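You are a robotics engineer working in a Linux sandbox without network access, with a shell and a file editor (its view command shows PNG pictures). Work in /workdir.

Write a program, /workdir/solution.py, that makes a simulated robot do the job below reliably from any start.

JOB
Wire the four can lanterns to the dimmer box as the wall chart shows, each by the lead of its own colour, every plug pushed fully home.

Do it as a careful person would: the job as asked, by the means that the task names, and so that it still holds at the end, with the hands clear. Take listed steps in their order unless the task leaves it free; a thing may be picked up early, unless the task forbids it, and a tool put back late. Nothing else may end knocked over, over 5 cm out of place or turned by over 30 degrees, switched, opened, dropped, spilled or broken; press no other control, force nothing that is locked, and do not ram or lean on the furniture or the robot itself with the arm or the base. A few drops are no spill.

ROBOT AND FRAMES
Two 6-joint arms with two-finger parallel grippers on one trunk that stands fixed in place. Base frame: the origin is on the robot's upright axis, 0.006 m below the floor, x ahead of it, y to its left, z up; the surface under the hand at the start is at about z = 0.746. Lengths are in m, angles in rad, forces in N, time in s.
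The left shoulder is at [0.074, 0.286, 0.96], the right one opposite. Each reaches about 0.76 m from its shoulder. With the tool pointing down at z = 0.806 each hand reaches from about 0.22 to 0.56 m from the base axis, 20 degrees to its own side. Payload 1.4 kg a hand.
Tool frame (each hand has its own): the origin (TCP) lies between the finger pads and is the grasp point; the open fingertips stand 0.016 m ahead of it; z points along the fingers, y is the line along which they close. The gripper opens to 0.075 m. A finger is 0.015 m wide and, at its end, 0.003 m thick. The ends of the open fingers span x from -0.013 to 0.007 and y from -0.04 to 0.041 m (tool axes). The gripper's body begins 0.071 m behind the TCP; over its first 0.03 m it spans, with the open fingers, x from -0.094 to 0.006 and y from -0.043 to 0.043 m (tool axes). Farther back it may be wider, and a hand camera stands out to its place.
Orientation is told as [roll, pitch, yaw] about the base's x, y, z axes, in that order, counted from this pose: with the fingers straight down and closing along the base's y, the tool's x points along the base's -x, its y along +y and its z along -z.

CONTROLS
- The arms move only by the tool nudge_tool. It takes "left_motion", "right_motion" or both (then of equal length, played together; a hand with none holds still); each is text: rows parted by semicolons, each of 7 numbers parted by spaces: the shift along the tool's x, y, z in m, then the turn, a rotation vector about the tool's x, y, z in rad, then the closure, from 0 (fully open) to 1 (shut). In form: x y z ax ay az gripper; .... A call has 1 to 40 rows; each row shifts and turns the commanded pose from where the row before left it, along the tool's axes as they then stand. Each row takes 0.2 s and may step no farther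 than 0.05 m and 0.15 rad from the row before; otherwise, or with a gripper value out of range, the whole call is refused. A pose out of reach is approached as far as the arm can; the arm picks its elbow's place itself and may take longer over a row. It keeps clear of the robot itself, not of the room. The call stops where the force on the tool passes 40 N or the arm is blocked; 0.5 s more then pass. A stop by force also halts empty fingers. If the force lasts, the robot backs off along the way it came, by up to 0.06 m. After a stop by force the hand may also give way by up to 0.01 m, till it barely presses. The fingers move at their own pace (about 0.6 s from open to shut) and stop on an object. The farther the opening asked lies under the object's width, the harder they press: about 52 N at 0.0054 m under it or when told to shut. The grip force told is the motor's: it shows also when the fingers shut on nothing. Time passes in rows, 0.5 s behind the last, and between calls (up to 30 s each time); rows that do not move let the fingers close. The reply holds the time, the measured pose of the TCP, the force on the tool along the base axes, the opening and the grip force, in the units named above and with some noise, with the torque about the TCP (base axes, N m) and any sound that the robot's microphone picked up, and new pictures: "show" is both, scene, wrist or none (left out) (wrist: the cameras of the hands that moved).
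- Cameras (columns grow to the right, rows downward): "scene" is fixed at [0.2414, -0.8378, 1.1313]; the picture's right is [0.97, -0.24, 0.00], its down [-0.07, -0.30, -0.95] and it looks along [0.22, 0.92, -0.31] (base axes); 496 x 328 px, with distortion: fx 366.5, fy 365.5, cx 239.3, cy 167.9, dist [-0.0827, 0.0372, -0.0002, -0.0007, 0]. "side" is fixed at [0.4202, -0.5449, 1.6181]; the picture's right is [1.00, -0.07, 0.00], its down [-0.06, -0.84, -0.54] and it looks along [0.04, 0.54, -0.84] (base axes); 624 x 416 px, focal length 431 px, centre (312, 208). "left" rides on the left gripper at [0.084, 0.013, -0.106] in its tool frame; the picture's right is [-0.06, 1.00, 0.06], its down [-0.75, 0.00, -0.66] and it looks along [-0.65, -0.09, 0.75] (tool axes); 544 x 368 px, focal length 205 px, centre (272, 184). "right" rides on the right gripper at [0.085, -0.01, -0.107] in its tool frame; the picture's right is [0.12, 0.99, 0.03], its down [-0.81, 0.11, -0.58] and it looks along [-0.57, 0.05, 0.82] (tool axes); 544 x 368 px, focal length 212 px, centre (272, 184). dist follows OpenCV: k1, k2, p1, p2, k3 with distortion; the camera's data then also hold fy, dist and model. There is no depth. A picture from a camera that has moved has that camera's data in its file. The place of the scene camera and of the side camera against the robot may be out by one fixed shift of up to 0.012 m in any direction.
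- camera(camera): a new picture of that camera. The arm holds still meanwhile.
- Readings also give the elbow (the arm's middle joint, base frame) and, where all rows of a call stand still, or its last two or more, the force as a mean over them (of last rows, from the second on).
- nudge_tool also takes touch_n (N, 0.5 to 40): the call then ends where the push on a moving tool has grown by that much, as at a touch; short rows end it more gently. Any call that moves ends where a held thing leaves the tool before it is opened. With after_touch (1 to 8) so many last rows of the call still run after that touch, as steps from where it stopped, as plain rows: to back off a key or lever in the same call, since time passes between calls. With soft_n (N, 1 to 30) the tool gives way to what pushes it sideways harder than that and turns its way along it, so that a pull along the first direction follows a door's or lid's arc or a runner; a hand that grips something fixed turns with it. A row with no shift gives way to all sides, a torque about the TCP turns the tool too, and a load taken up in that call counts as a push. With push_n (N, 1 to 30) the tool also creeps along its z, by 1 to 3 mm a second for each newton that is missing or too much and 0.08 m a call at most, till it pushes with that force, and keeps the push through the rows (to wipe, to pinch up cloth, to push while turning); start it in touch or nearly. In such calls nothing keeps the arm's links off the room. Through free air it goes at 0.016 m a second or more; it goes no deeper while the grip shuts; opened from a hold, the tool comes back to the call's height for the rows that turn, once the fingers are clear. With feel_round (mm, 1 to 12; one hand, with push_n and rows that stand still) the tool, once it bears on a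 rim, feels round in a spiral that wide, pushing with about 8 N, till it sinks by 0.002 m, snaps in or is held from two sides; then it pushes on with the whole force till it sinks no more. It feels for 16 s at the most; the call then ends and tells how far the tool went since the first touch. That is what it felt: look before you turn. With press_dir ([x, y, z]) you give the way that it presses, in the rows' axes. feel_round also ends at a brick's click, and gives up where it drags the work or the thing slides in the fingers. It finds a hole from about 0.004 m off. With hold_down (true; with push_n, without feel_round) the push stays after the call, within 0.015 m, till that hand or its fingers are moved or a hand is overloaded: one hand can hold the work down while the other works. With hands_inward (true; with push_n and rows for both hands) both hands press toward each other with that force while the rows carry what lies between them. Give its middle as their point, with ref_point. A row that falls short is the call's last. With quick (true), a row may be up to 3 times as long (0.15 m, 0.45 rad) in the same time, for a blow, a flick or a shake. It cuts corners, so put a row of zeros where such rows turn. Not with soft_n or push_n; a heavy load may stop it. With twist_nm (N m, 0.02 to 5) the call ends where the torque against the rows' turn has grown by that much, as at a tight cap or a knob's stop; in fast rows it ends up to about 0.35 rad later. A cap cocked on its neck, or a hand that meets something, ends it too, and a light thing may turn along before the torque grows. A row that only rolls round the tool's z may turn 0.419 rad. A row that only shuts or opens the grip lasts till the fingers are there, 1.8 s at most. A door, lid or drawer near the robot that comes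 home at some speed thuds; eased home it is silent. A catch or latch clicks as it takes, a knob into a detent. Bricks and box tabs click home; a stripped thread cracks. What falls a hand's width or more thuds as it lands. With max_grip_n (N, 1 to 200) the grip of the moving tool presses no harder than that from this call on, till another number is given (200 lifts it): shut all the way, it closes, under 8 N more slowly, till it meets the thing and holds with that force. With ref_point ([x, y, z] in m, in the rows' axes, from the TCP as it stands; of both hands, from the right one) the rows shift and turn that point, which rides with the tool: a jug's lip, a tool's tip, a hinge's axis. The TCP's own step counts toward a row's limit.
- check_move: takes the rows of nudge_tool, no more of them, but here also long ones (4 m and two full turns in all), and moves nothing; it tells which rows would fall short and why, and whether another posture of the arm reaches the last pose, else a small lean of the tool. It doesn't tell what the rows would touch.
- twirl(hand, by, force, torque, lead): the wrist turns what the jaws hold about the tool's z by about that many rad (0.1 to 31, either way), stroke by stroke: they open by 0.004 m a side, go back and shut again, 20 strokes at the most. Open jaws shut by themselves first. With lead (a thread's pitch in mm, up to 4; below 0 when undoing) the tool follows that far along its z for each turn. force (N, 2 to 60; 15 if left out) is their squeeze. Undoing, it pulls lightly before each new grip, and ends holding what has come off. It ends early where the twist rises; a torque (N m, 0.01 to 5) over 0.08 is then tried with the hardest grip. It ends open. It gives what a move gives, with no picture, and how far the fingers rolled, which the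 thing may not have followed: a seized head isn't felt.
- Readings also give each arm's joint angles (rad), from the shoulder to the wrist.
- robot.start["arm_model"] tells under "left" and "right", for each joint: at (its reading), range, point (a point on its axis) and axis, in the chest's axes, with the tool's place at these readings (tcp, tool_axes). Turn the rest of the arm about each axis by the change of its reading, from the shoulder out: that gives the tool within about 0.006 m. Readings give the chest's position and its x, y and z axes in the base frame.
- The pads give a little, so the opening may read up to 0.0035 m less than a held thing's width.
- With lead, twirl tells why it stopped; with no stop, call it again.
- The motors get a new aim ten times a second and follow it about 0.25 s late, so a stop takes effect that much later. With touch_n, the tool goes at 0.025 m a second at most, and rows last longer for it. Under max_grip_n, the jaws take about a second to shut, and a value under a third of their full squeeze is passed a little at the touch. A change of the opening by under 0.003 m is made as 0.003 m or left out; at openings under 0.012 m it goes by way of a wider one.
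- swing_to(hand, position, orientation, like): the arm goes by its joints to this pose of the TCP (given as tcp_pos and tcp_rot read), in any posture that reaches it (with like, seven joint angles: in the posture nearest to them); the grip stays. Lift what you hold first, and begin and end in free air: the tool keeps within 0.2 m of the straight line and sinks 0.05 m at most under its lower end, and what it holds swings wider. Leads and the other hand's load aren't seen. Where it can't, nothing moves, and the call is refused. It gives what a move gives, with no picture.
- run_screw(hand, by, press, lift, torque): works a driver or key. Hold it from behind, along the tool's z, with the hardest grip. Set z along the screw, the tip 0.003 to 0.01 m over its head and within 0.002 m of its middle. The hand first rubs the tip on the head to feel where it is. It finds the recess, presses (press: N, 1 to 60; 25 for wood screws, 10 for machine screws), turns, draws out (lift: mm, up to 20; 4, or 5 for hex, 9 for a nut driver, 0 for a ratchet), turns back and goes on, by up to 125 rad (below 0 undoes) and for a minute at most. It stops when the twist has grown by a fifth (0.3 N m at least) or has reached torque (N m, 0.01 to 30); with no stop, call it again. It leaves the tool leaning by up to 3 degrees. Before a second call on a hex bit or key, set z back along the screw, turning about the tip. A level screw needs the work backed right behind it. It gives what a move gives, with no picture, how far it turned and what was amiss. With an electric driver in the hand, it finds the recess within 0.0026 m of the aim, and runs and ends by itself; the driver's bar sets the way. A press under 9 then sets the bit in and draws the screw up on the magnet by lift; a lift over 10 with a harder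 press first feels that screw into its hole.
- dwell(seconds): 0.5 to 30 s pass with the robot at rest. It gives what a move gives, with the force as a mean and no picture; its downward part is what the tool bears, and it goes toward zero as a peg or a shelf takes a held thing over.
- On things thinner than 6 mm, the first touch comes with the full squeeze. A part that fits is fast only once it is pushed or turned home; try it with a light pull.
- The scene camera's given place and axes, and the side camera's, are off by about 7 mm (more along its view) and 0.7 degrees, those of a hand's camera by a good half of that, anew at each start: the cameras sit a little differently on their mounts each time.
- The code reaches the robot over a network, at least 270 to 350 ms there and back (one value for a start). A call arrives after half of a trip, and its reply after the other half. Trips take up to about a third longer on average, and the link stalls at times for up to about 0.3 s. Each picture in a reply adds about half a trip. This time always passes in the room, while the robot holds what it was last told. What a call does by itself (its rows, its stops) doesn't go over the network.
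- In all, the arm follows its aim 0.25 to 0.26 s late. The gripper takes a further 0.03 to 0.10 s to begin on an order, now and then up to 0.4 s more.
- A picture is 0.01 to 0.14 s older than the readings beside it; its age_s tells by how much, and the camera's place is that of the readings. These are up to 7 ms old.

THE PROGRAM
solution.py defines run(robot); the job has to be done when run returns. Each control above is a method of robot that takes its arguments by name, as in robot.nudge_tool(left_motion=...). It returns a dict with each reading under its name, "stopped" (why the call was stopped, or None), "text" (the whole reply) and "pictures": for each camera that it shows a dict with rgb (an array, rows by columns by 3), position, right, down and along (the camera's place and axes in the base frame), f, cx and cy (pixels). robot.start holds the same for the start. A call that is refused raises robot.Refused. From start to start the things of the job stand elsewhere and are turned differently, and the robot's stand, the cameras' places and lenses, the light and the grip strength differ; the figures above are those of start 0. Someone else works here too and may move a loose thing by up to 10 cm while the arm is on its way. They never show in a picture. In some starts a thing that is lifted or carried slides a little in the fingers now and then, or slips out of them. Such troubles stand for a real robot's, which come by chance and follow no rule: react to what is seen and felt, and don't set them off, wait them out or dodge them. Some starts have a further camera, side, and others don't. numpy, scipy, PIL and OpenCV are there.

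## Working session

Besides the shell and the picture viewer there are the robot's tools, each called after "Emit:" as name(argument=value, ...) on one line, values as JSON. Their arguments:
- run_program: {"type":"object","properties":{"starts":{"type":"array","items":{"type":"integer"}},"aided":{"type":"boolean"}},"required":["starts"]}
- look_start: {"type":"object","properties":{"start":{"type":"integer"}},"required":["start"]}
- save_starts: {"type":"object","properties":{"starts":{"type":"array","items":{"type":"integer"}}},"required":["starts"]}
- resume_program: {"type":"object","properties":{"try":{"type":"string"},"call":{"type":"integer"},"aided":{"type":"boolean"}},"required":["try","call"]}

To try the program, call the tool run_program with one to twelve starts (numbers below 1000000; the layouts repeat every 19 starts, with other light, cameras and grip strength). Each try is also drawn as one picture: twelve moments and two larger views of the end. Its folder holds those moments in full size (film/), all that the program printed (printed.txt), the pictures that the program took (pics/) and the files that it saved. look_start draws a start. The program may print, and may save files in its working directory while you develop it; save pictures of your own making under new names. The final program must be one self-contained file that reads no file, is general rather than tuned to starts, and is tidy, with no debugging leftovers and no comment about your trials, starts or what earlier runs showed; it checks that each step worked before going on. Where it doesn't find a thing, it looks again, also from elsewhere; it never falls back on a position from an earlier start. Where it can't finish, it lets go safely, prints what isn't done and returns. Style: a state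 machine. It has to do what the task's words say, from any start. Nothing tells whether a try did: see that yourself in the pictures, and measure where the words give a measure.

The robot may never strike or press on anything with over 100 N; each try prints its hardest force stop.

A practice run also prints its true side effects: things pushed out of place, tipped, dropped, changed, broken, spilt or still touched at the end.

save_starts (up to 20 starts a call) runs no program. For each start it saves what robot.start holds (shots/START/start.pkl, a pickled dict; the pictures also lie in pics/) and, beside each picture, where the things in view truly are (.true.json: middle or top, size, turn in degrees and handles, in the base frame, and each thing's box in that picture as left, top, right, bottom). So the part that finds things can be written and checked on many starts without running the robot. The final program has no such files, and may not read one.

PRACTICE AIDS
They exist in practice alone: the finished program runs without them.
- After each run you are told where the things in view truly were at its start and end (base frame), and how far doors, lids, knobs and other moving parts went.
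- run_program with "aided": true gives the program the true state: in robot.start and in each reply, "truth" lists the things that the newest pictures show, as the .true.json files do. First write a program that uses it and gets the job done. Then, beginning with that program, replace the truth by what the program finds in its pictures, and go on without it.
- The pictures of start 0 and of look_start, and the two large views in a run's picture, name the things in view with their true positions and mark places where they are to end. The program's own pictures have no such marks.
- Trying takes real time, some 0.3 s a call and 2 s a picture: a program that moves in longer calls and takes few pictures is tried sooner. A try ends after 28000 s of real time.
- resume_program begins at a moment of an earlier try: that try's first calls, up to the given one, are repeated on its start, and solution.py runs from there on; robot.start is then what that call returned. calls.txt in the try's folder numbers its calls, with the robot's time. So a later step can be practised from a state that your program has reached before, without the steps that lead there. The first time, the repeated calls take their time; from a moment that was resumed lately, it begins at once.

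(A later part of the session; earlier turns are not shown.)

Emit:
run_program(starts=[190,191,192,193,194,195,196,197,198,199], aided=true)

```text
start 190: the program ran to its end; ended at 53 s after 38 calls; force stops 0; side effects: none; picture: runs/022_start190/film.png
truly, at the start (base frame, m): green lead middle [0.277, -0.073, 0.748]; green plug middle [0.262, 0.149, 0.752], turned -49.0 degrees; green plug middle [0.297, -0.294, 0.752], turned -118.0 degrees; red lead middle [0.292, 0.013, 0.75]; red plug middle [0.349, 0.225, 0.752], turned -158.0 degrees; red plug middle [0.368, -0.16, 0.752], turned 8.0 degrees; blue lead middle [0.484, 0.119, 0.748]; blue plug middle [0.502, 0.337, 0.752], turned -23.0 degrees; blue plug middle [0.438, -0.106, 0.752], turned 141.0 degrees; yellow lead middle [0.401, -0.141, 0.748]; yellow plug middle [0.326, 0.062, 0.752], turned -39.0 degrees; yellow plug middle [0.475, -0.346, 0.752], turned -41.0 degrees; red can lantern middle [0.428, 0.224, 0.832], turned -77.0 degrees; dimmer box middle [0.538, -0.063, 0.785], turned -66.0 degrees; yellow can lantern middle [0.543, 0.134, 0.832], turned -65.0 degrees; green can lantern middle [0.592, -0.215, 0.832], turned -52.0 degrees
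truly, at the end (base frame, m): green lead middle [0.277, -0.073, 0.748]; green plug middle [0.262, 0.149, 0.752], turned -49.0 degrees; green plug middle [0.297, -0.294, 0.752], turned -118.0 degrees; red lead middle [0.292, 0.013, 0.75]; red plug middle [0.349, 0.225, 0.752], turned -158.0 degrees; red plug middle [0.368, -0.16, 0.752], turned 8.0 degrees; blue lead middle [0.484, 0.119, 0.748]; blue plug middle [0.502, 0.337, 0.752], turned -23.0 degrees; blue plug middle [0.438, -0.106, 0.752], turned 141.0 degrees; yellow lead middle [0.401, -0.141, 0.748]; yellow plug middle [0.326, 0.062, 0.752], turned -39.0 degrees; yellow plug middle [0.475, -0.346, 0.752], turned -41.0 degrees; blue can lantern middle [0.597, -0.376, 0.832], turned -139.0 degrees; red can lantern middle [0.428, 0.224, 0.832], turned -77.0 degrees; green can lantern middle [0.592, -0.215, 0.832], turned -52.0 degrees; yellow can lantern middle [0.543, 0.134, 0.832], turned -65.0 degrees

start 191: the program ran to its end; ended at 54 s after 38 calls; force stops 0; side effects: none; picture: runs/022_start191/film.png
truly, at the start (base frame, m): green lead middle [0.257, 0.048, 0.751]; green plug middle [0.324, 0.247, 0.754], turned -136.0 degrees; green plug middle [0.299, -0.153, 0.754], turned -46.0 degrees; red lead middle [0.48, 0.104, 0.753]; red plug middle [0.431, 0.297, 0.754], turned -90.0 degrees; red plug middle [0.478, -0.11, 0.755], turned -100.0 degrees; blue lead middle [0.466, 0.157, 0.753]; blue plug middle [0.47, 0.371, 0.754], turned 11.0 degrees; blue plug middle [0.38, -0.045, 0.754], turned 160.0 degrees; yellow lead middle [0.449, -0.016, 0.752]; yellow plug middle [0.491, 0.209, 0.755], turned -109.0 degrees; yellow plug middle [0.428, -0.244, 0.754],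 turned 13.0 degrees; yellow can lantern middle [0.55, 0.232, 0.831], turned -75.0 degrees; dimmer box middle [0.551, 0.04, 0.787], turned -108.0 degrees; blue can lantern middle [0.611, -0.256, 0.831], turned -126.0 degrees; green can lantern middle [0.638, -0.092, 0.831], turned -95.0 degrees
truly, at the end (base frame, m): green lead middle [0.257, 0.048, 0.751]; green plug middle [0.324, 0.247, 0.754], turned -136.0 degrees; green plug middle [0.299, -0.153, 0.754], turned -46.0 degrees; red lead middle [0.48, 0.104, 0.753]; red plug middle [0.431, 0.297, 0.754], turned -90.0 degrees; red plug middle [0.478, -0.11, 0.755], turned -100.0 degrees; blue lead middle [0.466, 0.157, 0.753]; blue plug middle [0.47, 0.371, 0.754], turned 11.0 degrees; blue plug middle [0.38, -0.045, 0.754], turned 160.0 degrees; yellow lead middle [0.449, -0.016, 0.752]; yellow plug middle [0.491, 0.209, 0.755], turned -109.0 degrees; yellow plug middle [0.428, -0.244, 0.754], turned 13.0 degrees; yellow can lantern middle [0.55, 0.232, 0.831], turned -75.0 degrees; blue can lantern middle [0.611, -0.256, 0.831], turned -126.0 degrees; red can lantern middle [0.665, 0.286, 0.831], turned -43.0 degrees

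start 192: the program ran to its end; ended at 50 s after 38 calls; force stops 0; side effects: none; picture: runs/022_start192/film.png
truly, at the start (base frame, m): green lead middle [0.345, 0.243, 0.751]; green plug middle [0.276, 0.436, 0.754], turned -82.0 degrees; green plug middle [0.44, 0.046, 0.754], turned -68.0 degrees; red lead middle [0.299, 0.03, 0.752]; red plug middle [0.355, 0.238, 0.755], turned -114.0 degrees; red plug middle [0.315, -0.194, 0.754], turned -9.0 degrees; blue lead middle [0.238, 0.105, 0.751]; blue plug middle [0.269, 0.259, 0.754], turned 151.0 degrees; blue plug middle [0.346, -0.085, 0.754], turned -24.0 degrees; yellow lead middle [0.413, -0.034, 0.75]; yellow plug middle [0.387, 0.193, 0.754], turned 66.0 degrees; yellow plug middle [0.457, -0.258, 0.754], turned -106.0 degrees; yellow can lantern middle [0.489, 0.249, 0.83], turned -58.0 degrees; dimmer box middle [0.561, 0.084, 0.786], turned -120.0 degrees; red can lantern middle [0.495, 0.399, 0.83], turned -60.0 degrees; green can lantern middle [0.579, -0.096, 0.83], turned -33.0 degrees
truly, at the end (base frame, m): green lead middle [0.345, 0.243, 0.751]; green plug middle [0.276, 0.436, 0.754], turned -82.0 degrees; green plug middle [0.44, 0.046, 0.754], turned -68.0 degrees; red lead middle [0.299, 0.03, 0.752]; red plug middle [0.355, 0.238, 0.755], turned -114.0 degrees; red plug middle [0.315, -0.194, 0.754], turned -9.0 degrees; blue lead middle [0.238, 0.105, 0.751]; blue plug middle [0.269, 0.259, 0.754], turned 151.0 degrees; blue plug middle [0.346, -0.085, 0.754], turned -24.0 degrees; yellow lead middle [0.413, -0.034, 0.75]; yellow plug middle [0.387, 0.193, 0.754], turned 66.0 degrees; yellow plug middle [0.457, -0.258, 0.754], turned -106.0 degrees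; red can lantern middle [0.495, 0.399, 0.83], turned -60.0 degrees; yellow can lantern middle [0.489, 0.249, 0.83], turned -58.0 degrees; blue can lantern middle [0.547, -0.226, 0.83], turned -138.0 degrees; green can lantern middle [0.579, -0.096, 0.83], turned -33.0 degrees

start 193: the program ran to its end; ended at 51 s after 38 calls; force stops 0; side effects: none; picture: runs/022_start193/film.png
truly, at the start (base frame, m): green lead middle [0.206, -0.007, 0.738]; green plug middle [0.319, 0.179, 0.742], turned -64.0 degrees; green plug middle [0.202, -0.216, 0.742], turned -108.0 degrees; red lead middle [0.326, -0.125, 0.738]; red plug middle [0.318, 0.08, 0.742], turned -58.0 degrees; red plug middle [0.226, -0.309, 0.742], turned -90.0 degrees; blue lead middle [0.357, -0.004, 0.738]; blue plug middle [0.344, 0.222, 0.742], turned -136.0 degrees; blue plug middle [0.335, -0.232, 0.742], turned 4.0 degrees; yellow lead middle [0.36, -0.12, 0.738]; yellow plug middle [0.381, 0.108, 0.742], turned 159.0 degrees; yellow plug middle [0.333, -0.347, 0.742], turned -16.0 degrees; blue can lantern middle [0.42, -0.467, 0.816], turned -151.0 degrees; green can lantern middle [0.455, -0.264, 0.816], turned -67.0 degrees; yellow can lantern middle [0.499, 0.02, 0.816], turned -92.0 degrees; red can lantern middle [0.491, 0.195, 0.816], turned -113.0 degrees
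truly, at the end (base frame, m): green lead middle [0.206, -0.007, 0.738]; green plug middle [0.319, 0.179, 0.742], turned -64.0 degrees; green plug middle [0.202, -0.216, 0.742], turned -108.0 degrees; red lead middle [0.326, -0.125, 0.738]; red plug middle [0.318, 0.08, 0.742], turned -58.0 degrees; red plug middle [0.226, -0.309, 0.742], turned -90.0 degrees; blue lead middle [0.357, -0.004, 0.738]; blue plug middle [0.344, 0.222, 0.742], turned -136.0 degrees; blue plug middle [0.335, -0.232, 0.742], turned 4.0 degrees; yellow lead middle [0.36, -0.12, 0.738]; yellow plug middle [0.381, 0.108, 0.742], turned 159.0 degrees; yellow plug middle [0.333, -0.347, 0.742], turned -16.0 degrees; blue can lantern middle [0.42, -0.467, 0.816], turned -151.0 degrees; green can lantern middle [0.455, -0.264, 0.816], turned -67.0 degrees; red can lantern middle [0.491, 0.195, 0.816], turned -113.0 degrees; dimmer box middle [0.549, -0.129, 0.773], turned -87.0 degrees

start 194: the program ran to its end; ended at 51 s after 38 calls; force stops 0; side effects: none; picture: runs/022_start194/film.png
truly, at the start (base frame, m): green lead middle [0.356, -0.007, 0.745]; green plug middle [0.336, 0.206, 0.748], turned -68.0 degrees; green plug middle [0.397, -0.213, 0.748], turned -41.0 degrees; red lead middle [0.406, -0.07, 0.745]; red plug middle [0.493, 0.126, 0.748], turned -138.0 degrees; red plug middle [0.319, -0.274, 0.748], turned -87.0 degrees; blue lead middle [0.471, -0.007, 0.744]; blue plug middle [0.442, 0.221, 0.748], turned 169.0 degrees; blue plug middle [0.5, -0.234, 0.748], turned -84.0 degrees; yellow lead middle [0.486, -0.195, 0.744]; yellow plug middle [0.532, 0.029, 0.748], turned 73.0 degrees; yellow plug middle [0.442, -0.421, 0.748], turned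 177.0 degrees; dimmer box middle [0.528, -0.107, 0.782], turned -100.0 degrees; green can lantern middle [0.602, -0.301, 0.823], turned -92.0 degrees; blue can lantern middle [0.535, -0.443, 0.823], turned -101.0 degrees; red can lantern middle [0.599, 0.177, 0.823], turned -96.0 degrees
truly, at the end (base frame, m): green lead middle [0.356, -0.007, 0.745]; green plug middle [0.336, 0.206, 0.748], turned -68.0 degrees; green plug middle [0.397, -0.213, 0.748], turned -41.0 degrees; red lead middle [0.406, -0.07, 0.745]; red plug middle [0.493, 0.126, 0.748], turned -138.0 degrees; red plug middle [0.319, -0.274, 0.748], turned -87.0 degrees; blue lead middle [0.471, -0.007, 0.744]; blue plug middle [0.442, 0.221, 0.748], turned 169.0 degrees; blue plug middle [0.5, -0.234, 0.748], turned -84.0 degrees; yellow lead middle [0.486, -0.195, 0.744]; yellow plug middle [0.532, 0.029, 0.748], turned 73.0 degrees; yellow plug middle [0.442, -0.421, 0.748], turned 177.0 degrees; blue can lantern middle [0.535, -0.443, 0.823], turned -101.0 degrees; green can lantern middle [0.602, -0.301, 0.823], turned -92.0 degrees; red can lantern middle [0.599, 0.177, 0.823], turned -96.0 degrees; dimmer box middle [0.528, -0.107, 0.782], turned -100.0 degrees

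start 195: the program ran to its end; ended at 51 s after 38 calls; force stops 0; side effects: none; picture: runs/022_start195/film.png
truly, at the start (base frame, m): green lead middle [0.233, -0.012, 0.749]; green plug middle [0.251, 0.195, 0.753], turned -71.0 degrees; green plug middle [0.263, -0.228, 0.753], turned 82.0 degrees; red lead middle [0.336, -0.114, 0.749]; red plug middle [0.292, 0.093, 0.753], turned -71.0 degrees; red plug middle [0.325, -0.324, 0.753], turned -124.0 degrees; blue lead middle [0.465, 0.033, 0.749]; blue plug middle [0.449, 0.262, 0.753], turned 95.0 degrees; blue plug middle [0.48, -0.196, 0.753], turned 89.0 degrees; yellow lead middle [0.402, -0.2, 0.749]; yellow plug middle [0.412, 0.011, 0.753], turned 177.0 degrees; yellow plug middle [0.503, -0.386, 0.753], turned 51.0 degrees; yellow can lantern middle [0.472, 0.16, 0.831], turned -85.0 degrees; dimmer box middle [0.514, -0.042, 0.785], turned -86.0 degrees; blue can lantern middle [0.521, -0.285, 0.829], turned -32.0 degrees; red can lantern middle [0.613, 0.106, 0.829], turned -47.0 degrees
truly, at the end (base frame, m): green lead middle [0.233, -0.012, 0.749]; green plug middle [0.251, 0.195, 0.753], turned -71.0 degrees; green plug middle [0.263, -0.228, 0.753], turned 82.0 degrees; red lead middle [0.336, -0.114, 0.749]; red plug middle [0.292, 0.093, 0.753], turned -71.0 degrees; red plug middle [0.325, -0.324, 0.753], turned -124.0 degrees; blue lead middle [0.465, 0.033, 0.749]; blue plug middle [0.449, 0.262, 0.753], turned 95.0 degrees; blue plug middle [0.48, -0.196, 0.753], turned 89.0 degrees; yellow lead middle [0.402, -0.2, 0.749]; yellow plug middle [0.412, 0.011, 0.753], turned 177.0 degrees; yellow plug middle [0.503, -0.386, 0.753], turned 51.0 degrees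; blue can lantern middle [0.521, -0.285, 0.829], turned -32.0 degrees; yellow can lantern middle [0.472, 0.16, 0.831], turned -85.0 degrees; green can lantern middle [0.653, -0.157, 0.829], turned -146.0 degrees; red can lantern middle [0.613, 0.106, 0.829], turned -47.0 degrees

start 196: the program ran to its end; ended at 53 s after 38 calls; force stops 0; side effects: none; picture: runs/022_start196/film.png
truly, at the start (base frame, m): green lead middle [0.29, -0.053, 0.746]; green plug middle [0.339, 0.138, 0.75], turned -106.0 degrees; green plug middle [0.32, -0.241, 0.75], turned -69.0 degrees; red lead middle [0.388, 0.053, 0.746]; red plug middle [0.425, 0.265, 0.75], turned -137.0 degrees; red plug middle [0.355, -0.16, 0.75], turned -45.0 degrees; blue lead middle [0.432, 0.016, 0.746]; blue plug middle [0.495, 0.233, 0.75], turned 115.0 degrees; blue plug middle [0.413, -0.213, 0.75], turned 133.0 degrees; yellow lead middle [0.493, -0.074, 0.746]; yellow plug middle [0.502, 0.155, 0.75], turned -133.0 degrees; yellow plug middle [0.448, -0.28, 0.75], turned -91.0 degrees; green can lantern middle [0.565, -0.185, 0.83], turned -44.0 degrees; yellow can lantern middle [0.569, 0.187, 0.83], turned -89.0 degrees; red can lantern middle [0.546, 0.333, 0.83], turned -103.0 degrees; blue can lantern middle [0.541, -0.346, 0.83], turned -116.0 degrees
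truly, at the end (base frame, m): green lead middle [0.29, -0.053, 0.746]; green plug middle [0.339, 0.138, 0.75], turned -106.0 degrees; green plug middle [0.32, -0.241, 0.75], turned -69.0 degrees; red lead middle [0.388, 0.053, 0.746]; red plug middle [0.425, 0.265, 0.75], turned -137.0 degrees; red plug middle [0.355, -0.16, 0.75], turned -45.0 degrees; blue lead middle [0.432, 0.016, 0.746]; blue plug middle [0.495, 0.233, 0.75], turned 115.0 degrees; blue plug middle [0.413, -0.213, 0.75], turned 133.0 degrees; yellow lead middle [0.493, -0.074, 0.746]; yellow plug middle [0.502, 0.155, 0.75], turned -133.0 degrees; yellow plug middle [0.448, -0.28, 0.75], turned -91.0 degrees; blue can lantern middle [0.541, -0.346, 0.83], turned -116.0 degrees; red can lantern middle [0.546, 0.333, 0.83], turned -103.0 degrees; yellow can lantern middle [0.569, 0.187, 0.83], turned -89.0 degrees; green can lantern middle [0.565, -0.185, 0.83], turned -44.0 degrees

start 197: the program ran to its end; ended at 53 s after 38 calls; force stops 0; side effects: none; picture: runs/022_start197/film.png
truly, at the start (base frame, m): green lead middle [0.294, 0.12, 0.739]; green plug middle [0.317, 0.327, 0.742], turned -77.0 degrees; green plug middle [0.277, -0.075, 0.742], turned -62.0 degrees; red lead middle [0.388, -0.156, 0.74]; red plug middle [0.355, 0.068, 0.742], turned -86.0 degrees; red plug middle [0.413, -0.381, 0.742], turned -151.0 degrees; blue lead middle [0.348, 0.001, 0.739]; blue plug middle [0.386, 0.179, 0.742], turned -114.0 degrees; blue plug middle [0.359, -0.208, 0.742], turned -155.0 degrees; yellow lead middle [0.414, -0.076, 0.739]; yellow plug middle [0.435, 0.152, 0.742], turned -104.0 degrees; yellow plug middle [0.395, -0.304, 0.742], turned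 -117.0 degrees; dimmer box middle [0.532, -0.037, 0.773], turned -104.0 degrees; yellow can lantern middle [0.564, 0.135, 0.817], turned -100.0 degrees; blue can lantern middle [0.546, -0.255, 0.817], turned -53.0 degrees; red can lantern middle [0.585, 0.244, 0.817], turned -20.0 degrees
truly, at the end (base frame, m): green lead middle [0.294, 0.12, 0.739]; green plug middle [0.317, 0.327, 0.742], turned -77.0 degrees; green plug middle [0.277, -0.075, 0.742], turned -62.0 degrees; red lead middle [0.388, -0.156, 0.74]; red plug middle [0.355, 0.068, 0.742], turned -86.0 degrees; red plug middle [0.413, -0.381, 0.742], turned -151.0 degrees; blue lead middle [0.348, 0.001, 0.739]; blue plug middle [0.386, 0.179, 0.742], turned -114.0 degrees; blue plug middle [0.359, -0.208, 0.742], turned -155.0 degrees; yellow lead middle [0.414, -0.076, 0.739]; yellow plug middle [0.435, 0.152, 0.742], turned -104.0 degrees; yellow plug middle [0.395, -0.304, 0.742], turned -117.0 degrees; blue can lantern middle [0.546, -0.255, 0.817], turned -53.0 degrees; red can lantern middle [0.585, 0.244, 0.817], turned -20.0 degrees; yellow can lantern middle [0.564, 0.135, 0.817], turned -100.0 degrees; green can lantern middle [0.642, -0.128, 0.817], turned -104.0 degrees

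start 198: the program ran to its end; ended at 52 s after 38 calls; force stops 0; side effects: none; picture: runs/022_start198/film.png
truly, at the start (base frame, m): green lead middle [0.262, 0.014, 0.735]; green plug middle [0.357, 0.199, 0.739], turned -120.0 degrees; green plug middle [0.295, -0.195, 0.739], turned -53.0 degrees; red lead middle [0.408, -0.096, 0.735]; red plug middle [0.389, 0.121, 0.739], turned 60.0 degrees; red plug middle [0.468, -0.302, 0.739], turned 11.0 degrees; blue lead middle [0.371, -0.038, 0.737]; blue plug middle [0.388, 0.17, 0.739], turned -39.0 degrees; blue plug middle [0.352, -0.251, 0.739], turned 110.0 degrees; yellow lead middle [0.462, -0.119, 0.735]; yellow plug middle [0.425, 0.107, 0.739], turned -100.0 degrees; yellow plug middle [0.499, -0.345, 0.739], turned -98.0 degrees; red can lantern middle [0.445, 0.248, 0.814], turned -94.0 degrees; green can lantern middle [0.608, -0.221, 0.814], turned -86.0 degrees; dimmer box middle [0.555, -0.049, 0.77], turned -41.0 degrees; blue can lantern middle [0.589, -0.358, 0.814], turned -43.0 degrees
truly, at the end (base frame, m): green lead middle [0.262, 0.014, 0.735]; green plug middle [0.357, 0.199, 0.739], turned -120.0 degrees; green plug middle [0.295, -0.195, 0.739], turned -53.0 degrees; red lead middle [0.408, -0.096, 0.735]; red plug middle [0.389, 0.121, 0.739], turned 60.0 degrees; red plug middle [0.468, -0.302, 0.739], turned 11.0 degrees; blue lead middle [0.371, -0.038, 0.737]; blue plug middle [0.388, 0.17, 0.739], turned -39.0 degrees; blue plug middle [0.352, -0.251, 0.739], turned 110.0 degrees; yellow lead middle [0.462, -0.119, 0.735]; yellow plug middle [0.425, 0.107, 0.739], turned -100.0 degrees; yellow plug middle [0.499, -0.345, 0.739], turned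 -98.0 degrees; blue can lantern middle [0.589, -0.358, 0.814], turned -43.0 degrees; red can lantern middle [0.445, 0.248, 0.814], turned -94.0 degrees; green can lantern middle [0.608, -0.221, 0.814], turned -86.0 degrees; yellow can lantern middle [0.563, 0.101, 0.814], turned -113.0 degrees

start 199: the program ran to its end; ended at 52 s after 38 calls; force stops 0; side effects: none; picture: runs/022_start199/film.png
truly, at the start (base frame, m): green lead middle [0.397, 0.18, 0.739]; green plug middle [0.349, 0.398, 0.743], turned -66.0 degrees; green plug middle [0.489, -0.016, 0.743], turned -105.0 degrees; red lead middle [0.37, -0.127, 0.74]; red plug middle [0.291, 0.089, 0.743], turned -49.0 degrees; red plug middle [0.435, -0.347, 0.743], turned 136.0 degrees; blue lead middle [0.318, 0.064, 0.74]; blue plug middle [0.277, 0.279, 0.743], turned -72.0 degrees; blue plug middle [0.272, -0.154, 0.743], turned -136.0 degrees; yellow lead middle [0.372, -0.021, 0.741]; yellow plug middle [0.419, 0.182, 0.743], turned -151.0 degrees; yellow plug middle [0.361, -0.243, 0.743], turned -91.0 degrees; red can lantern middle [0.458, 0.257, 0.82], turned -53.0 degrees; yellow can lantern middle [0.58, 0.171, 0.82], turned -110.0 degrees; green can lantern middle [0.538, -0.156, 0.82], turned -96.0 degrees; dimmer box middle [0.571, 0.004, 0.775], turned -98.0 degrees
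truly, at the end (base frame, m): green lead middle [0.397, 0.18, 0.739]; green plug middle [0.349, 0.398, 0.743], turned -66.0 degrees; green plug middle [0.489, -0.016, 0.743], turned -105.0 degrees; red lead middle [0.37, -0.127, 0.74]; red plug middle [0.291, 0.089, 0.743], turned -49.0 degrees; red plug middle [0.435, -0.347, 0.743], turned 136.0 degrees; blue lead middle [0.318, 0.064, 0.74]; blue plug middle [0.277, 0.279, 0.743], turned -72.0 degrees; blue plug middle [0.272, -0.154, 0.743], turned -136.0 degrees; yellow lead middle [0.372, -0.021, 0.741]; yellow plug middle [0.419, 0.182, 0.743], turned -151.0 degrees; yellow plug middle [0.361, -0.243, 0.743], turned -91.0 degrees; red can lantern middle [0.458, 0.257, 0.82], turned -53.0 degrees; blue can lantern middle [0.568, -0.294, 0.82], turned -82.0 degrees; green can lantern middle [0.538, -0.156, 0.82], turned -96.0 degrees; yellow can lantern middle [0.58, 0.171, 0.82], turned -110.0 degrees
```

```bash
cd /workdir; for d in runs/*_start19?; do echo $d $(head -1 $d/out.txt) $(tail -1 $d/out.txt); done; cut -c1-200 runs/*_start190/out.txt
```

```text
runs/022_start190 Mon Jan 4 17:45:45 2027 33.72977900505066
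runs/022_start191 Mon Jan 4 17:46:38 2027 34.159764766693115
runs/022_start192 Mon Jan 4 17:45:47 2027 32.24426293373108
runs/022_start193 Mon Jan 4 17:46:14 2027 31.892060041427612
runs/022_start194 Mon Jan 4 17:46:39 2027 32.069143772125244
runs/022_start195 Mon Jan 4 17:46:12 2027 32.303061962127686
runs/022_start196 Mon Jan 4 17:46:13 2027 32.51494550704956
runs/022_start197 Mon Jan 4 17:45:48 2027 33.32730841636658
runs/022_start198 Mon Jan 4 17:45:47 2027 32.97278356552124
runs/022_start199 Mon Jan 4 17:46:13 2027 32.591413259506226
Mon Jan  4 17:45:45 2027
[]
 r t 1.2 p [ 0.2776 -0.1707  0.9801] rpy [-0.019, 0.023, -0.007] F [2.6 2.2 1. ] w 0.0751 gf 0.0 dq [ -4 -17  14 -27  -7 -11]
[]
 l t 2.4 p [0.2793 0.1683 0.9793] rpy [0.005, 0.024, 0.035] F [ 4.4 -1.9  1.8] w 0.0751 gf 0.1 dq [  2 -19  14 -18   7 -33]
 r t 3.9 p [ 0.281  -0.17    0.9793] rpy [-0.001, -0.003, 0.0] F [3.4, 2.88, 1.64] w 0.0 gf 34.1 dq [ -6 -13  10  -8 -13  -8]
 l t 6.0 p [0.2809 0.1691 0.9796] rpy [-0.002, 0.0, 0.002] F [3.67, -1.33, 1.37] w 0.0 gf 35.8 dq [  6 -16  14 -10  12 -11]
 r t 9.0 p [ 0.3173 -0.3817  0.9986] rpy [0.002, -0.094, -0.007] F [-3.63, 0.76, -2.41] w 0.0 gf 34.2 dq [  2  14 -20  12 -10  -6]
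 l t 12.0 p [0.3179 0.3811 0.9994] rpy [-0.001, -0.098, 0.011] F [-3.51, -1.0, -2.63] w 0.0 gf 36.4 dq [  0  16 -19  13 -10 -13]
 r t 14.7 p [ 0.4498 -0.3581  1.0404] rpy [0.002, -0.304, 0.005] F [-3.51, 0.28, -2.27] w 0.0 gf 34.6 dq [  3  18 -19  17  -8  10]
 l t 17.3 p [0.4484 0.3591 1.0405] rpy [0.0, -0.297, -0.004] F [-4.89, -0.58, -3.4] w 0.0 gf 35.3 dq [  5  16 -14   8 -10  11]
 r t 20.3 p [ 0.447  -0.1368  1.0408] rpy [0.0, -0.349, 0.106] F [-5.36, -2.12, -3.84] w 0.0 gf 34.0 dq [ -4  17 -15  10  10   5]
 l t 23.4 p [0.4473 0.1374 1.0408] rpy [-0.002, -0.344, -0.108] F [-5.13, 2.07, -3.69] w 0.0 gf 35.8 dq [ 0 11 -6  2 15  9]
 r t 26.2 p [ 0.4188 -0.1592  0.9986] rpy [-0.002, -0.84, 0.007] F [2.46, 1.2, 1.03] w 0.0 gf 33.8 dq [  5 -15  14 -21  16   9]
 l t 28.8 p [0.4201 0.1592 0.9985] rpy [0.007, -0.841, -0.008] F [3.01, -1.23, 0.89] w 0.0 gf 35.4 dq [  5 -21  19 -20  12   9]
 r t 31.4 p [ 0.3487 -0.1296  0.8986] rpy [-0.002, -0.597, 0.106] F [-0.23, 0.09, 1.83] w 0.0 gf 34.0 dq [  3  11   7 -10  -9  10]
 l t 33.9 p [0.3499 0.1305 0.9006] rpy [0.005, -0.597, -0.104] F [0.03, 0.32, 1.54] w 0.0 gf 35.5 dq [  7  11  16 -20 -12  11]
 r t 36.7 p [ 0.3485 -0.1713  0.8988] rpy [-0.003, -0.492, -0.496] F [-3.66, -1.99, -1.41] w 0.0 gf 34.1 dq [ -2  13 -16  11  18  14]
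 l t 39.6 p [0.3489 0.1704 0.8996] rpy [0.0, -0.498, 0.501] F [-3.53, 2.14, -1.13] w 0.0 gf 35.7 dq [ -6  15 -15  12  12   7]
 r t 43.2 p [ 0.3263 -0.4513  0.919 ] rpy [0.005, -0.443, 0.487] F [-2.57, 1.96, -1.32] w 0.0 gf 33.7 dq [  2  15 -17   8 -15 -11]
 l t 46.6 p [0.3277 0.4525 0.9183] rpy [0.0, -0.445, -0.487] F [-2.52, -2.31, -1.19] w 0.0 gf 35.7 dq [  2  12 -17  17 -16 -12]
 r t 49.6 p [ 0.4393 -0.439   1.0204] rpy [-0.307, -0.234, 1.277] F [-4.05, 1.44, -2.7] w 0.0 gf 34.2 dq [  2  14 -12   9   5  -9]
 l t 52.6 p [0.4397 0.4388 1.0201] rpy [0.304, -0.243, -1.276] F [-4.03, -1.19, -2.95] w 0.0 gf 35.6 dq [ 6 10 -6  4 15 -9]
33.72977900505066
```

Emit:
run_program(starts=[200,201,202,203,204,205,206,207,208], aided=true)

```text
start 200: the program ran to its end; ended at 53 s after 38 calls; force stops 0; side effects: none; picture: runs/023_start200/film.png
truly, at the start (base frame, m): green lead middle [0.382, 0.155, 0.738]; green plug middle [0.484, 0.36, 0.741], turned 91.0 degrees; green plug middle [0.315, -0.054, 0.741], turned -82.0 degrees; red lead middle [0.366, 0.067, 0.74]; red plug middle [0.398, 0.277, 0.742], turned -55.0 degrees; red plug middle [0.36, -0.155, 0.741], turned -1.0 degrees; blue lead middle [0.465, 0.063, 0.74]; blue plug middle [0.496, 0.283, 0.741], turned -91.0 degrees; blue plug middle [0.465, -0.148, 0.741], turned -35.0 degrees; yellow lead middle [0.424, -0.079, 0.739]; yellow plug middle [0.444, 0.144, 0.741], turned -117.0 degrees; yellow plug middle [0.404, -0.299, 0.741], turned -61.0 degrees; dimmer box middle [0.552, 0.002, 0.775], turned -94.0 degrees; blue can lantern middle [0.602, -0.245, 0.821], turned -47.0 degrees; yellow can lantern middle [0.571, 0.164, 0.821], turned -102.0 degrees
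truly, at the end (base frame, m): green lead middle [0.382, 0.155, 0.738]; green plug middle [0.484, 0.36, 0.741], turned 91.0 degrees; green plug middle [0.315, -0.054, 0.741], turned -82.0 degrees; red lead middle [0.366, 0.067, 0.74]; red plug middle [0.398, 0.277, 0.742], turned -55.0 degrees; red plug middle [0.36, -0.155, 0.741], turned -1.0 degrees; blue lead middle [0.465, 0.063, 0.74]; blue plug middle [0.496, 0.283, 0.741], turned -91.0 degrees; blue plug middle [0.465, -0.148, 0.741], turned -35.0 degrees; yellow lead middle [0.424, -0.079, 0.739]; yellow plug middle [0.444, 0.144, 0.741], turned -117.0 degrees; yellow plug middle [0.404, -0.299, 0.741], turned -61.0 degrees; blue can lantern middle [0.602, -0.245, 0.821], turned -47.0 degrees; red can lantern middle [0.64, 0.27, 0.821], turned -24.0 degrees; yellow can lantern middle [0.571, 0.164, 0.821], turned -102.0 degrees

start 201: the program ran to its end; ended at 52 s after 38 calls; force stops 0; side effects: none; picture: runs/023_start201/film.png
truly, at the start (base frame, m): green lead middle [0.288, 0.159, 0.748]; green plug middle [0.405, 0.346, 0.751], turned -137.0 degrees; green plug middle [0.22, -0.054, 0.751], turned -100.0 degrees; red lead middle [0.313, -0.053, 0.748]; red plug middle [0.359, 0.173, 0.751], turned -40.0 degrees; red plug middle [0.268, -0.279, 0.751], turned -55.0 degrees; blue lead middle [0.398, 0.051, 0.748]; blue plug middle [0.448, 0.271, 0.751], turned -100.0 degrees; blue plug middle [0.388, -0.155, 0.751], turned -102.0 degrees; yellow lead middle [0.43, -0.126, 0.748]; yellow plug middle [0.435, 0.104, 0.751], turned -112.0 degrees; yellow plug middle [0.425, -0.356, 0.751], turned -105.0 degrees; green can lantern middle [0.503, -0.148, 0.83],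 turned -99.0 degrees; dimmer box middle [0.517, 0.018, 0.784], turned -96.0 degrees; blue can lantern middle [0.501, -0.278, 0.83], turned -46.0 degrees; red can lantern middle [0.504, 0.323, 0.83], turned -117.0 degrees
truly, at the end (base frame, m): green lead middle [0.288, 0.159, 0.748]; green plug middle [0.405, 0.346, 0.751], turned -137.0 degrees; green plug middle [0.22, -0.054, 0.751], turned -100.0 degrees; red lead middle [0.313, -0.053, 0.748]; red plug middle [0.359, 0.173, 0.751], turned -40.0 degrees; red plug middle [0.268, -0.279, 0.751], turned -55.0 degrees; blue lead middle [0.398, 0.051, 0.748]; blue plug middle [0.448, 0.271, 0.751], turned -100.0 degrees; blue plug middle [0.388, -0.155, 0.751], turned -102.0 degrees; yellow lead middle [0.43, -0.126, 0.748]; yellow plug middle [0.435, 0.104, 0.751], turned -112.0 degrees; yellow plug middle [0.425, -0.356, 0.751], turned -105.0 degrees; red can lantern middle [0.504, 0.323, 0.83], turned -117.0 degrees; blue can lantern middle [0.501, -0.278, 0.83], turned -46.0 degrees; yellow can lantern middle [0.595, 0.229, 0.83], turned -126.0 degrees; green can lantern middle [0.503, -0.148, 0.83], turned -99.0 degrees

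start 202: the program ran to its end; ended at 50 s after 38 calls; force stops 0; side effects: none; picture: runs/023_start202/film.png
truly, at the start (base frame, m): green lead middle [0.221, -0.106, 0.744]; green plug middle [0.24, 0.112, 0.747], turned -99.0 degrees; green plug middle [0.23, -0.319, 0.747], turned -72.0 degrees; red lead middle [0.27, -0.166, 0.744]; red plug middle [0.304, 0.051, 0.747], turned -72.0 degrees; red plug middle [0.342, -0.373, 0.747], turned -70.0 degrees; blue lead middle [0.393, 0.09, 0.744]; blue plug middle [0.364, 0.299, 0.747], turned -67.0 degrees; blue plug middle [0.354, -0.112, 0.747], turned -75.0 degrees; yellow lead middle [0.417, -0.011, 0.745]; yellow plug middle [0.417, 0.206, 0.748], turned -111.0 degrees; yellow plug middle [0.395, -0.223, 0.747], turned -151.0 degrees; green can lantern middle [0.508, -0.263, 0.827], turned -78.0 degrees; yellow can lantern middle [0.497, 0.096, 0.827], turned -79.0 degrees; dimmer box middle [0.558, -0.101, 0.781], turned -51.0 degrees; red can lantern middle [0.642, 0.119, 0.827], turned -105.0 degrees
truly, at the end (base frame, m): green lead middle [0.221, -0.106, 0.744]; green plug middle [0.24, 0.112, 0.747], turned -99.0 degrees; green plug middle [0.23, -0.319, 0.747], turned -72.0 degrees; red lead middle [0.27, -0.166, 0.744]; red plug middle [0.304, 0.051, 0.747], turned -72.0 degrees; red plug middle [0.342, -0.373, 0.747], turned -70.0 degrees; blue lead middle [0.393, 0.09, 0.744]; blue plug middle [0.364, 0.299, 0.747], turned -67.0 degrees; blue plug middle [0.354, -0.112, 0.747], turned -75.0 degrees; yellow lead middle [0.417, -0.011, 0.745]; yellow plug middle [0.417, 0.206, 0.748], turned -111.0 degrees; yellow plug middle [0.395, -0.223, 0.747], turned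 -151.0 degrees; green can lantern middle [0.508, -0.263, 0.827], turned -78.0 degrees; blue can lantern middle [0.672, -0.299, 0.827], turned -85.0 degrees; yellow can lantern middle [0.497, 0.096, 0.827], turned -79.0 degrees; dimmer box middle [0.558, -0.101, 0.781], turned -51.0 degrees

start 203: the program ran to its end; ended at 53 s after 38 calls; force stops 0; side effects: none; picture: runs/023_start203/film.png
truly, at the start (base frame, m): green lead middle [0.335, 0.11, 0.746]; green plug middle [0.367, 0.317, 0.748], turned -12.0 degrees; green plug middle [0.31, -0.085, 0.748], turned -101.0 degrees; red lead middle [0.379, -0.015, 0.745]; red plug middle [0.309, 0.186, 0.748], turned -33.0 degrees; red plug middle [0.328, -0.225, 0.748], turned -99.0 degrees; blue lead middle [0.396, -0.034, 0.746]; blue plug middle [0.404, 0.187, 0.748], turned -143.0 degrees; blue plug middle [0.433, -0.246, 0.748], turned -51.0 degrees; yellow lead middle [0.399, -0.135, 0.744]; yellow plug middle [0.436, 0.092, 0.748], turned -142.0 degrees; yellow plug middle [0.363, -0.363, 0.748], turned -105.0 degrees; green can lantern middle [0.51, -0.187, 0.829], turned -116.0 degrees; yellow can lantern middle [0.555, 0.117, 0.829], turned -89.0 degrees; red can lantern middle [0.509, 0.296, 0.829], turned -33.0 degrees; blue can lantern middle [0.528, -0.387, 0.829], turned -121.0 degrees
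truly, at the end (base frame, m): green lead middle [0.335, 0.11, 0.746]; green plug middle [0.367, 0.317, 0.748], turned -12.0 degrees; green plug middle [0.31, -0.085, 0.748], turned -101.0 degrees; red lead middle [0.379, -0.015, 0.745]; red plug middle [0.309, 0.186, 0.748], turned -33.0 degrees; red plug middle [0.328, -0.225, 0.748], turned -99.0 degrees; blue lead middle [0.396, -0.034, 0.746]; blue plug middle [0.404, 0.187, 0.748], turned -143.0 degrees; blue plug middle [0.433, -0.246, 0.748], turned -51.0 degrees; yellow lead middle [0.399, -0.135, 0.744]; yellow plug middle [0.436, 0.092, 0.748], turned -142.0 degrees; yellow plug middle [0.363, -0.363, 0.748], turned -105.0 degrees; blue can lantern middle [0.528, -0.387, 0.829], turned -121.0 degrees; red can lantern middle [0.509, 0.296, 0.829], turned -33.0 degrees; green can lantern middle [0.51, -0.187, 0.829], turned -116.0 degrees; yellow can lantern middle [0.555, 0.117, 0.829], turned -89.0 degrees

start 204: the program ran to its end; ended at 54 s after 38 calls; force stops 0; side effects: none; picture: runs/023_start204/film.png
truly, at the start (base frame, m): green lead middle [0.239, -0.019, 0.744]; green plug middle [0.257, 0.198, 0.748], turned -139.0 degrees; green plug middle [0.288, -0.228, 0.748], turned -46.0 degrees; red lead middle [0.377, -0.225, 0.744]; red plug middle [0.423, -0.001, 0.748], turned -98.0 degrees; red plug middle [0.311, -0.441, 0.748], turned -74.0 degrees; blue lead middle [0.371, -0.035, 0.744]; blue plug middle [0.321, 0.174, 0.748], turned -101.0 degrees; blue plug middle [0.34, -0.247, 0.748], turned -136.0 degrees; yellow lead middle [0.407, -0.13, 0.744]; yellow plug middle [0.419, 0.1, 0.748], turned -77.0 degrees; yellow plug middle [0.396, -0.36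, 0.748], turned 108.0 degrees; red can lantern middle [0.474, 0.215, 0.828], turned -74.0 degrees; dimmer box middle [0.543, -0.083, 0.781], turned -48.0 degrees; yellow can lantern middle [0.551, 0.1, 0.828], turned -98.0 degrees; green can lantern middle [0.552, -0.281, 0.828], turned -120.0 degrees
truly, at the end (base frame, m): green lead middle [0.239, -0.019, 0.744]; green plug middle [0.257, 0.198, 0.748], turned -139.0 degrees; green plug middle [0.288, -0.228, 0.748], turned -46.0 degrees; red lead middle [0.377, -0.225, 0.744]; red plug middle [0.423, -0.001, 0.748], turned -98.0 degrees; red plug middle [0.311, -0.441, 0.748], turned -74.0 degrees; blue lead middle [0.371, -0.035, 0.744]; blue plug middle [0.321, 0.174, 0.748], turned -101.0 degrees; blue plug middle [0.34, -0.247, 0.748], turned -136.0 degrees; yellow lead middle [0.407, -0.13, 0.744]; yellow plug middle [0.419, 0.1, 0.748], turned -77.0 degrees; yellow plug middle [0.396, -0.36, 0.748], turned 108.0 degrees; blue can lantern middle [0.539, -0.405, 0.828], turned -105.0 degrees; green can lantern middle [0.552, -0.281, 0.828], turned -120.0 degrees; red can lantern middle [0.474, 0.215, 0.828], turned -74.0 degrees; yellow can lantern middle [0.551, 0.1, 0.828], turned -98.0 degrees

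start 205: the program ran to its end; ended at 51 s after 38 calls; force stops 0; side effects: none; picture: runs/023_start205/film.png
truly, at the start (base frame, m): green lead middle [0.23, 0.078, 0.733]; green plug middle [0.217, 0.263, 0.736], turned 19.0 degrees; green plug middle [0.248, -0.118, 0.736], turned -106.0 degrees; red lead middle [0.311, -0.035, 0.734]; red plug middle [0.311, 0.193, 0.736], turned 144.0 degrees; red plug middle [0.324, -0.258, 0.736], turned 136.0 degrees; blue lead middle [0.341, -0.033, 0.735]; blue plug middle [0.397, 0.173, 0.736], turned -97.0 degrees; blue plug middle [0.254, -0.214, 0.737], turned -166.0 degrees; yellow lead middle [0.367, -0.043, 0.733]; yellow plug middle [0.426, 0.15, 0.736], turned -77.0 degrees; yellow plug middle [0.418, -0.259, 0.736], turned -62.0 degrees; blue can lantern middle [0.43, -0.351, 0.813], turned -90.0 degrees; green can lantern middle [0.52, -0.229, 0.813], turned -99.0 degrees; dimmer box middle [0.497, -0.057, 0.768], turned -99.0 degrees; yellow can lantern middle [0.552, 0.093, 0.813], turned -111.0 degrees
truly, at the end (base frame, m): green lead middle [0.23, 0.078, 0.733]; green plug middle [0.217, 0.263, 0.736], turned 19.0 degrees; green plug middle [0.248, -0.118, 0.736], turned -106.0 degrees; red lead middle [0.311, -0.035, 0.734]; red plug middle [0.311, 0.193, 0.736], turned 144.0 degrees; red plug middle [0.324, -0.258, 0.736], turned 136.0 degrees; blue lead middle [0.341, -0.033, 0.735]; blue plug middle [0.397, 0.173, 0.736], turned -97.0 degrees; blue plug middle [0.254, -0.214, 0.737], turned -166.0 degrees; yellow lead middle [0.367, -0.043, 0.733]; yellow plug middle [0.426, 0.15, 0.736], turned -77.0 degrees; yellow plug middle [0.418, -0.259, 0.736], turned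 -62.0 degrees; blue can lantern middle [0.43, -0.351, 0.813], turned -90.0 degrees; red can lantern middle [0.535, 0.247, 0.813], turned -85.0 degrees; green can lantern middle [0.52, -0.229, 0.813], turned -99.0 degrees; yellow can lantern middle [0.552, 0.093, 0.813], turned -111.0 degrees

start 206: the program ran to its end; ended at 52 s after 38 calls; force stops 0; side effects: none; picture: runs/023_start206/film.png
truly, at the start (base frame, m): green lead middle [0.301, 0.067, 0.747]; green plug middle [0.27, 0.281, 0.751], turned -40.0 degrees; green plug middle [0.286, -0.139, 0.751], turned -151.0 degrees; red lead middle [0.386, -0.017, 0.747]; red plug middle [0.388, 0.208, 0.751], turned -63.0 degrees; red plug middle [0.3, -0.211, 0.751], turned -89.0 degrees; blue lead middle [0.428, 0.122, 0.749]; blue plug middle [0.439, 0.33, 0.751], turned -17.0 degrees; blue plug middle [0.457, -0.085, 0.752], turned -68.0 degrees; yellow lead middle [0.433, -0.034, 0.749]; yellow plug middle [0.44, 0.148, 0.751], turned 137.0 degrees; yellow plug middle [0.433, -0.209, 0.751], turned -65.0 degrees; green can lantern middle [0.515, -0.117, 0.832], turned -94.0 degrees; yellow can lantern middle [0.534, 0.203, 0.832], turned -95.0 degrees; dimmer box middle [0.58, 0.043, 0.785], turned -62.0 degrees; red can lantern middle [0.566, 0.367, 0.832], turned -99.0 degrees
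truly, at the end (base frame, m): green lead middle [0.301, 0.067, 0.747]; green plug middle [0.27, 0.281, 0.751], turned -40.0 degrees; green plug middle [0.286, -0.139, 0.751], turned -151.0 degrees; red lead middle [0.386, -0.017, 0.747]; red plug middle [0.388, 0.208, 0.751], turned -63.0 degrees; red plug middle [0.3, -0.211, 0.751], turned -89.0 degrees; blue lead middle [0.428, 0.122, 0.749]; blue plug middle [0.439, 0.33, 0.751], turned -17.0 degrees; blue plug middle [0.457, -0.085, 0.752], turned -68.0 degrees; yellow lead middle [0.433, -0.034, 0.749]; yellow plug middle [0.44, 0.148, 0.751], turned 137.0 degrees; yellow plug middle [0.433, -0.209, 0.751], turned -65.0 degrees; red can lantern middle [0.566, 0.367, 0.832], turned -99.0 degrees; yellow can lantern middle [0.534, 0.203, 0.832], turned -95.0 degrees; green can lantern middle [0.515, -0.117, 0.832], turned -94.0 degrees; blue can lantern middle [0.676, -0.17, 0.832], turned -29.0 degrees

start 207: the program ran to its end; ended at 55 s after 38 calls; force stops 0; side effects: none; picture: runs/023_start207/film.png
truly, at the start (base frame, m): green lead middle [0.23, -0.043, 0.743]; green plug middle [0.293, 0.13, 0.746], turned -86.0 degrees; green plug middle [0.309, -0.226, 0.746], turned -108.0 degrees; red lead middle [0.371, -0.185, 0.743]; red plug middle [0.392, 0.042, 0.746], turned -68.0 degrees; red plug middle [0.401, -0.392, 0.746], turned -93.0 degrees; blue lead middle [0.362, -0.056, 0.743]; blue plug middle [0.312, 0.16, 0.746], turned -127.0 degrees; blue plug middle [0.327, -0.275, 0.746], turned -79.0 degrees; yellow lead middle [0.421, -0.189, 0.743]; yellow plug middle [0.449, 0.032, 0.746], turned -58.0 degrees; yellow plug middle [0.465, -0.409, 0.746],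 turned 11.0 degrees; green can lantern middle [0.524, -0.225, 0.821], turned -148.0 degrees; dimmer box middle [0.576, -0.082, 0.778], turned -57.0 degrees; yellow can lantern middle [0.553, 0.084, 0.821], turned -85.0 degrees; blue can lantern middle [0.609, -0.365, 0.821], turned -140.0 degrees
truly, at the end (base frame, m): green lead middle [0.23, -0.043, 0.743]; green plug middle [0.293, 0.13, 0.746], turned -86.0 degrees; green plug middle [0.309, -0.226, 0.746], turned -108.0 degrees; red lead middle [0.371, -0.185, 0.743]; red plug middle [0.392, 0.042, 0.746], turned -68.0 degrees; red plug middle [0.401, -0.392, 0.746], turned -93.0 degrees; blue lead middle [0.362, -0.056, 0.743]; blue plug middle [0.312, 0.16, 0.746], turned -127.0 degrees; blue plug middle [0.327, -0.275, 0.746], turned -79.0 degrees; yellow lead middle [0.421, -0.189, 0.743]; yellow plug middle [0.449, 0.032, 0.746], turned -58.0 degrees; yellow plug middle [0.465, -0.409, 0.746], turned 11.0 degrees; blue can lantern middle [0.609, -0.365, 0.821], turned -140.0 degrees; green can lantern middle [0.524, -0.225, 0.821], turned -148.0 degrees; red can lantern middle [0.602, 0.205, 0.821], turned -99.0 degrees

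start 208: the program ran to its end; ended at 53 s after 38 calls; force stops 0; side effects: none; picture: runs/023_start208/film.png
truly, at the start (base frame, m): green lead middle [0.297, -0.048, 0.734]; green plug middle [0.327, 0.172, 0.737], turned -35.0 degrees; green plug middle [0.247, -0.247, 0.737], turned 163.0 degrees; red lead middle [0.312, -0.172, 0.734]; red plug middle [0.397, -0.015, 0.737], turned 154.0 degrees; red plug middle [0.304, -0.391, 0.737], turned -28.0 degrees; blue lead middle [0.401, -0.072, 0.734]; blue plug middle [0.377, 0.119, 0.737], turned -120.0 degrees; blue plug middle [0.396, -0.279, 0.737], turned -26.0 degrees; yellow lead middle [0.48, -0.096, 0.734]; yellow plug middle [0.539, 0.118, 0.737], turned -119.0 degrees; yellow plug middle [0.42, -0.313, 0.737], turned -52.0 degrees; blue can lantern middle [0.542, -0.277, 0.812], turned -74.0 degrees; dimmer box middle [0.51, -0.106, 0.77], turned -100.0 degrees; yellow can lantern middle [0.569, 0.04, 0.812], turned -98.0 degrees; green can lantern middle [0.637, -0.151, 0.812], turned -23.0 degrees
truly, at the end (base frame, m): green lead middle [0.297, -0.048, 0.734]; green plug middle [0.327, 0.172, 0.737], turned -35.0 degrees; green plug middle [0.247, -0.247, 0.737], turned 163.0 degrees; red lead middle [0.312, -0.172, 0.734]; red plug middle [0.397, -0.015, 0.737], turned 154.0 degrees; red plug middle [0.304, -0.391, 0.737], turned -28.0 degrees; blue lead middle [0.401, -0.072, 0.734]; blue plug middle [0.377, 0.119, 0.737], turned -120.0 degrees; blue plug middle [0.396, -0.279, 0.737], turned -26.0 degrees; yellow lead middle [0.48, -0.096, 0.734]; yellow plug middle [0.539, 0.118, 0.737], turned -119.0 degrees; yellow plug middle [0.42, -0.313, 0.737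], turned -52.0 degrees; blue can lantern middle [0.542, -0.277, 0.812], turned -74.0 degrees; dimmer box middle [0.51, -0.106, 0.77], turned -100.0 degrees; green can lantern middle [0.637, -0.151, 0.812], turned -23.0 degrees
```

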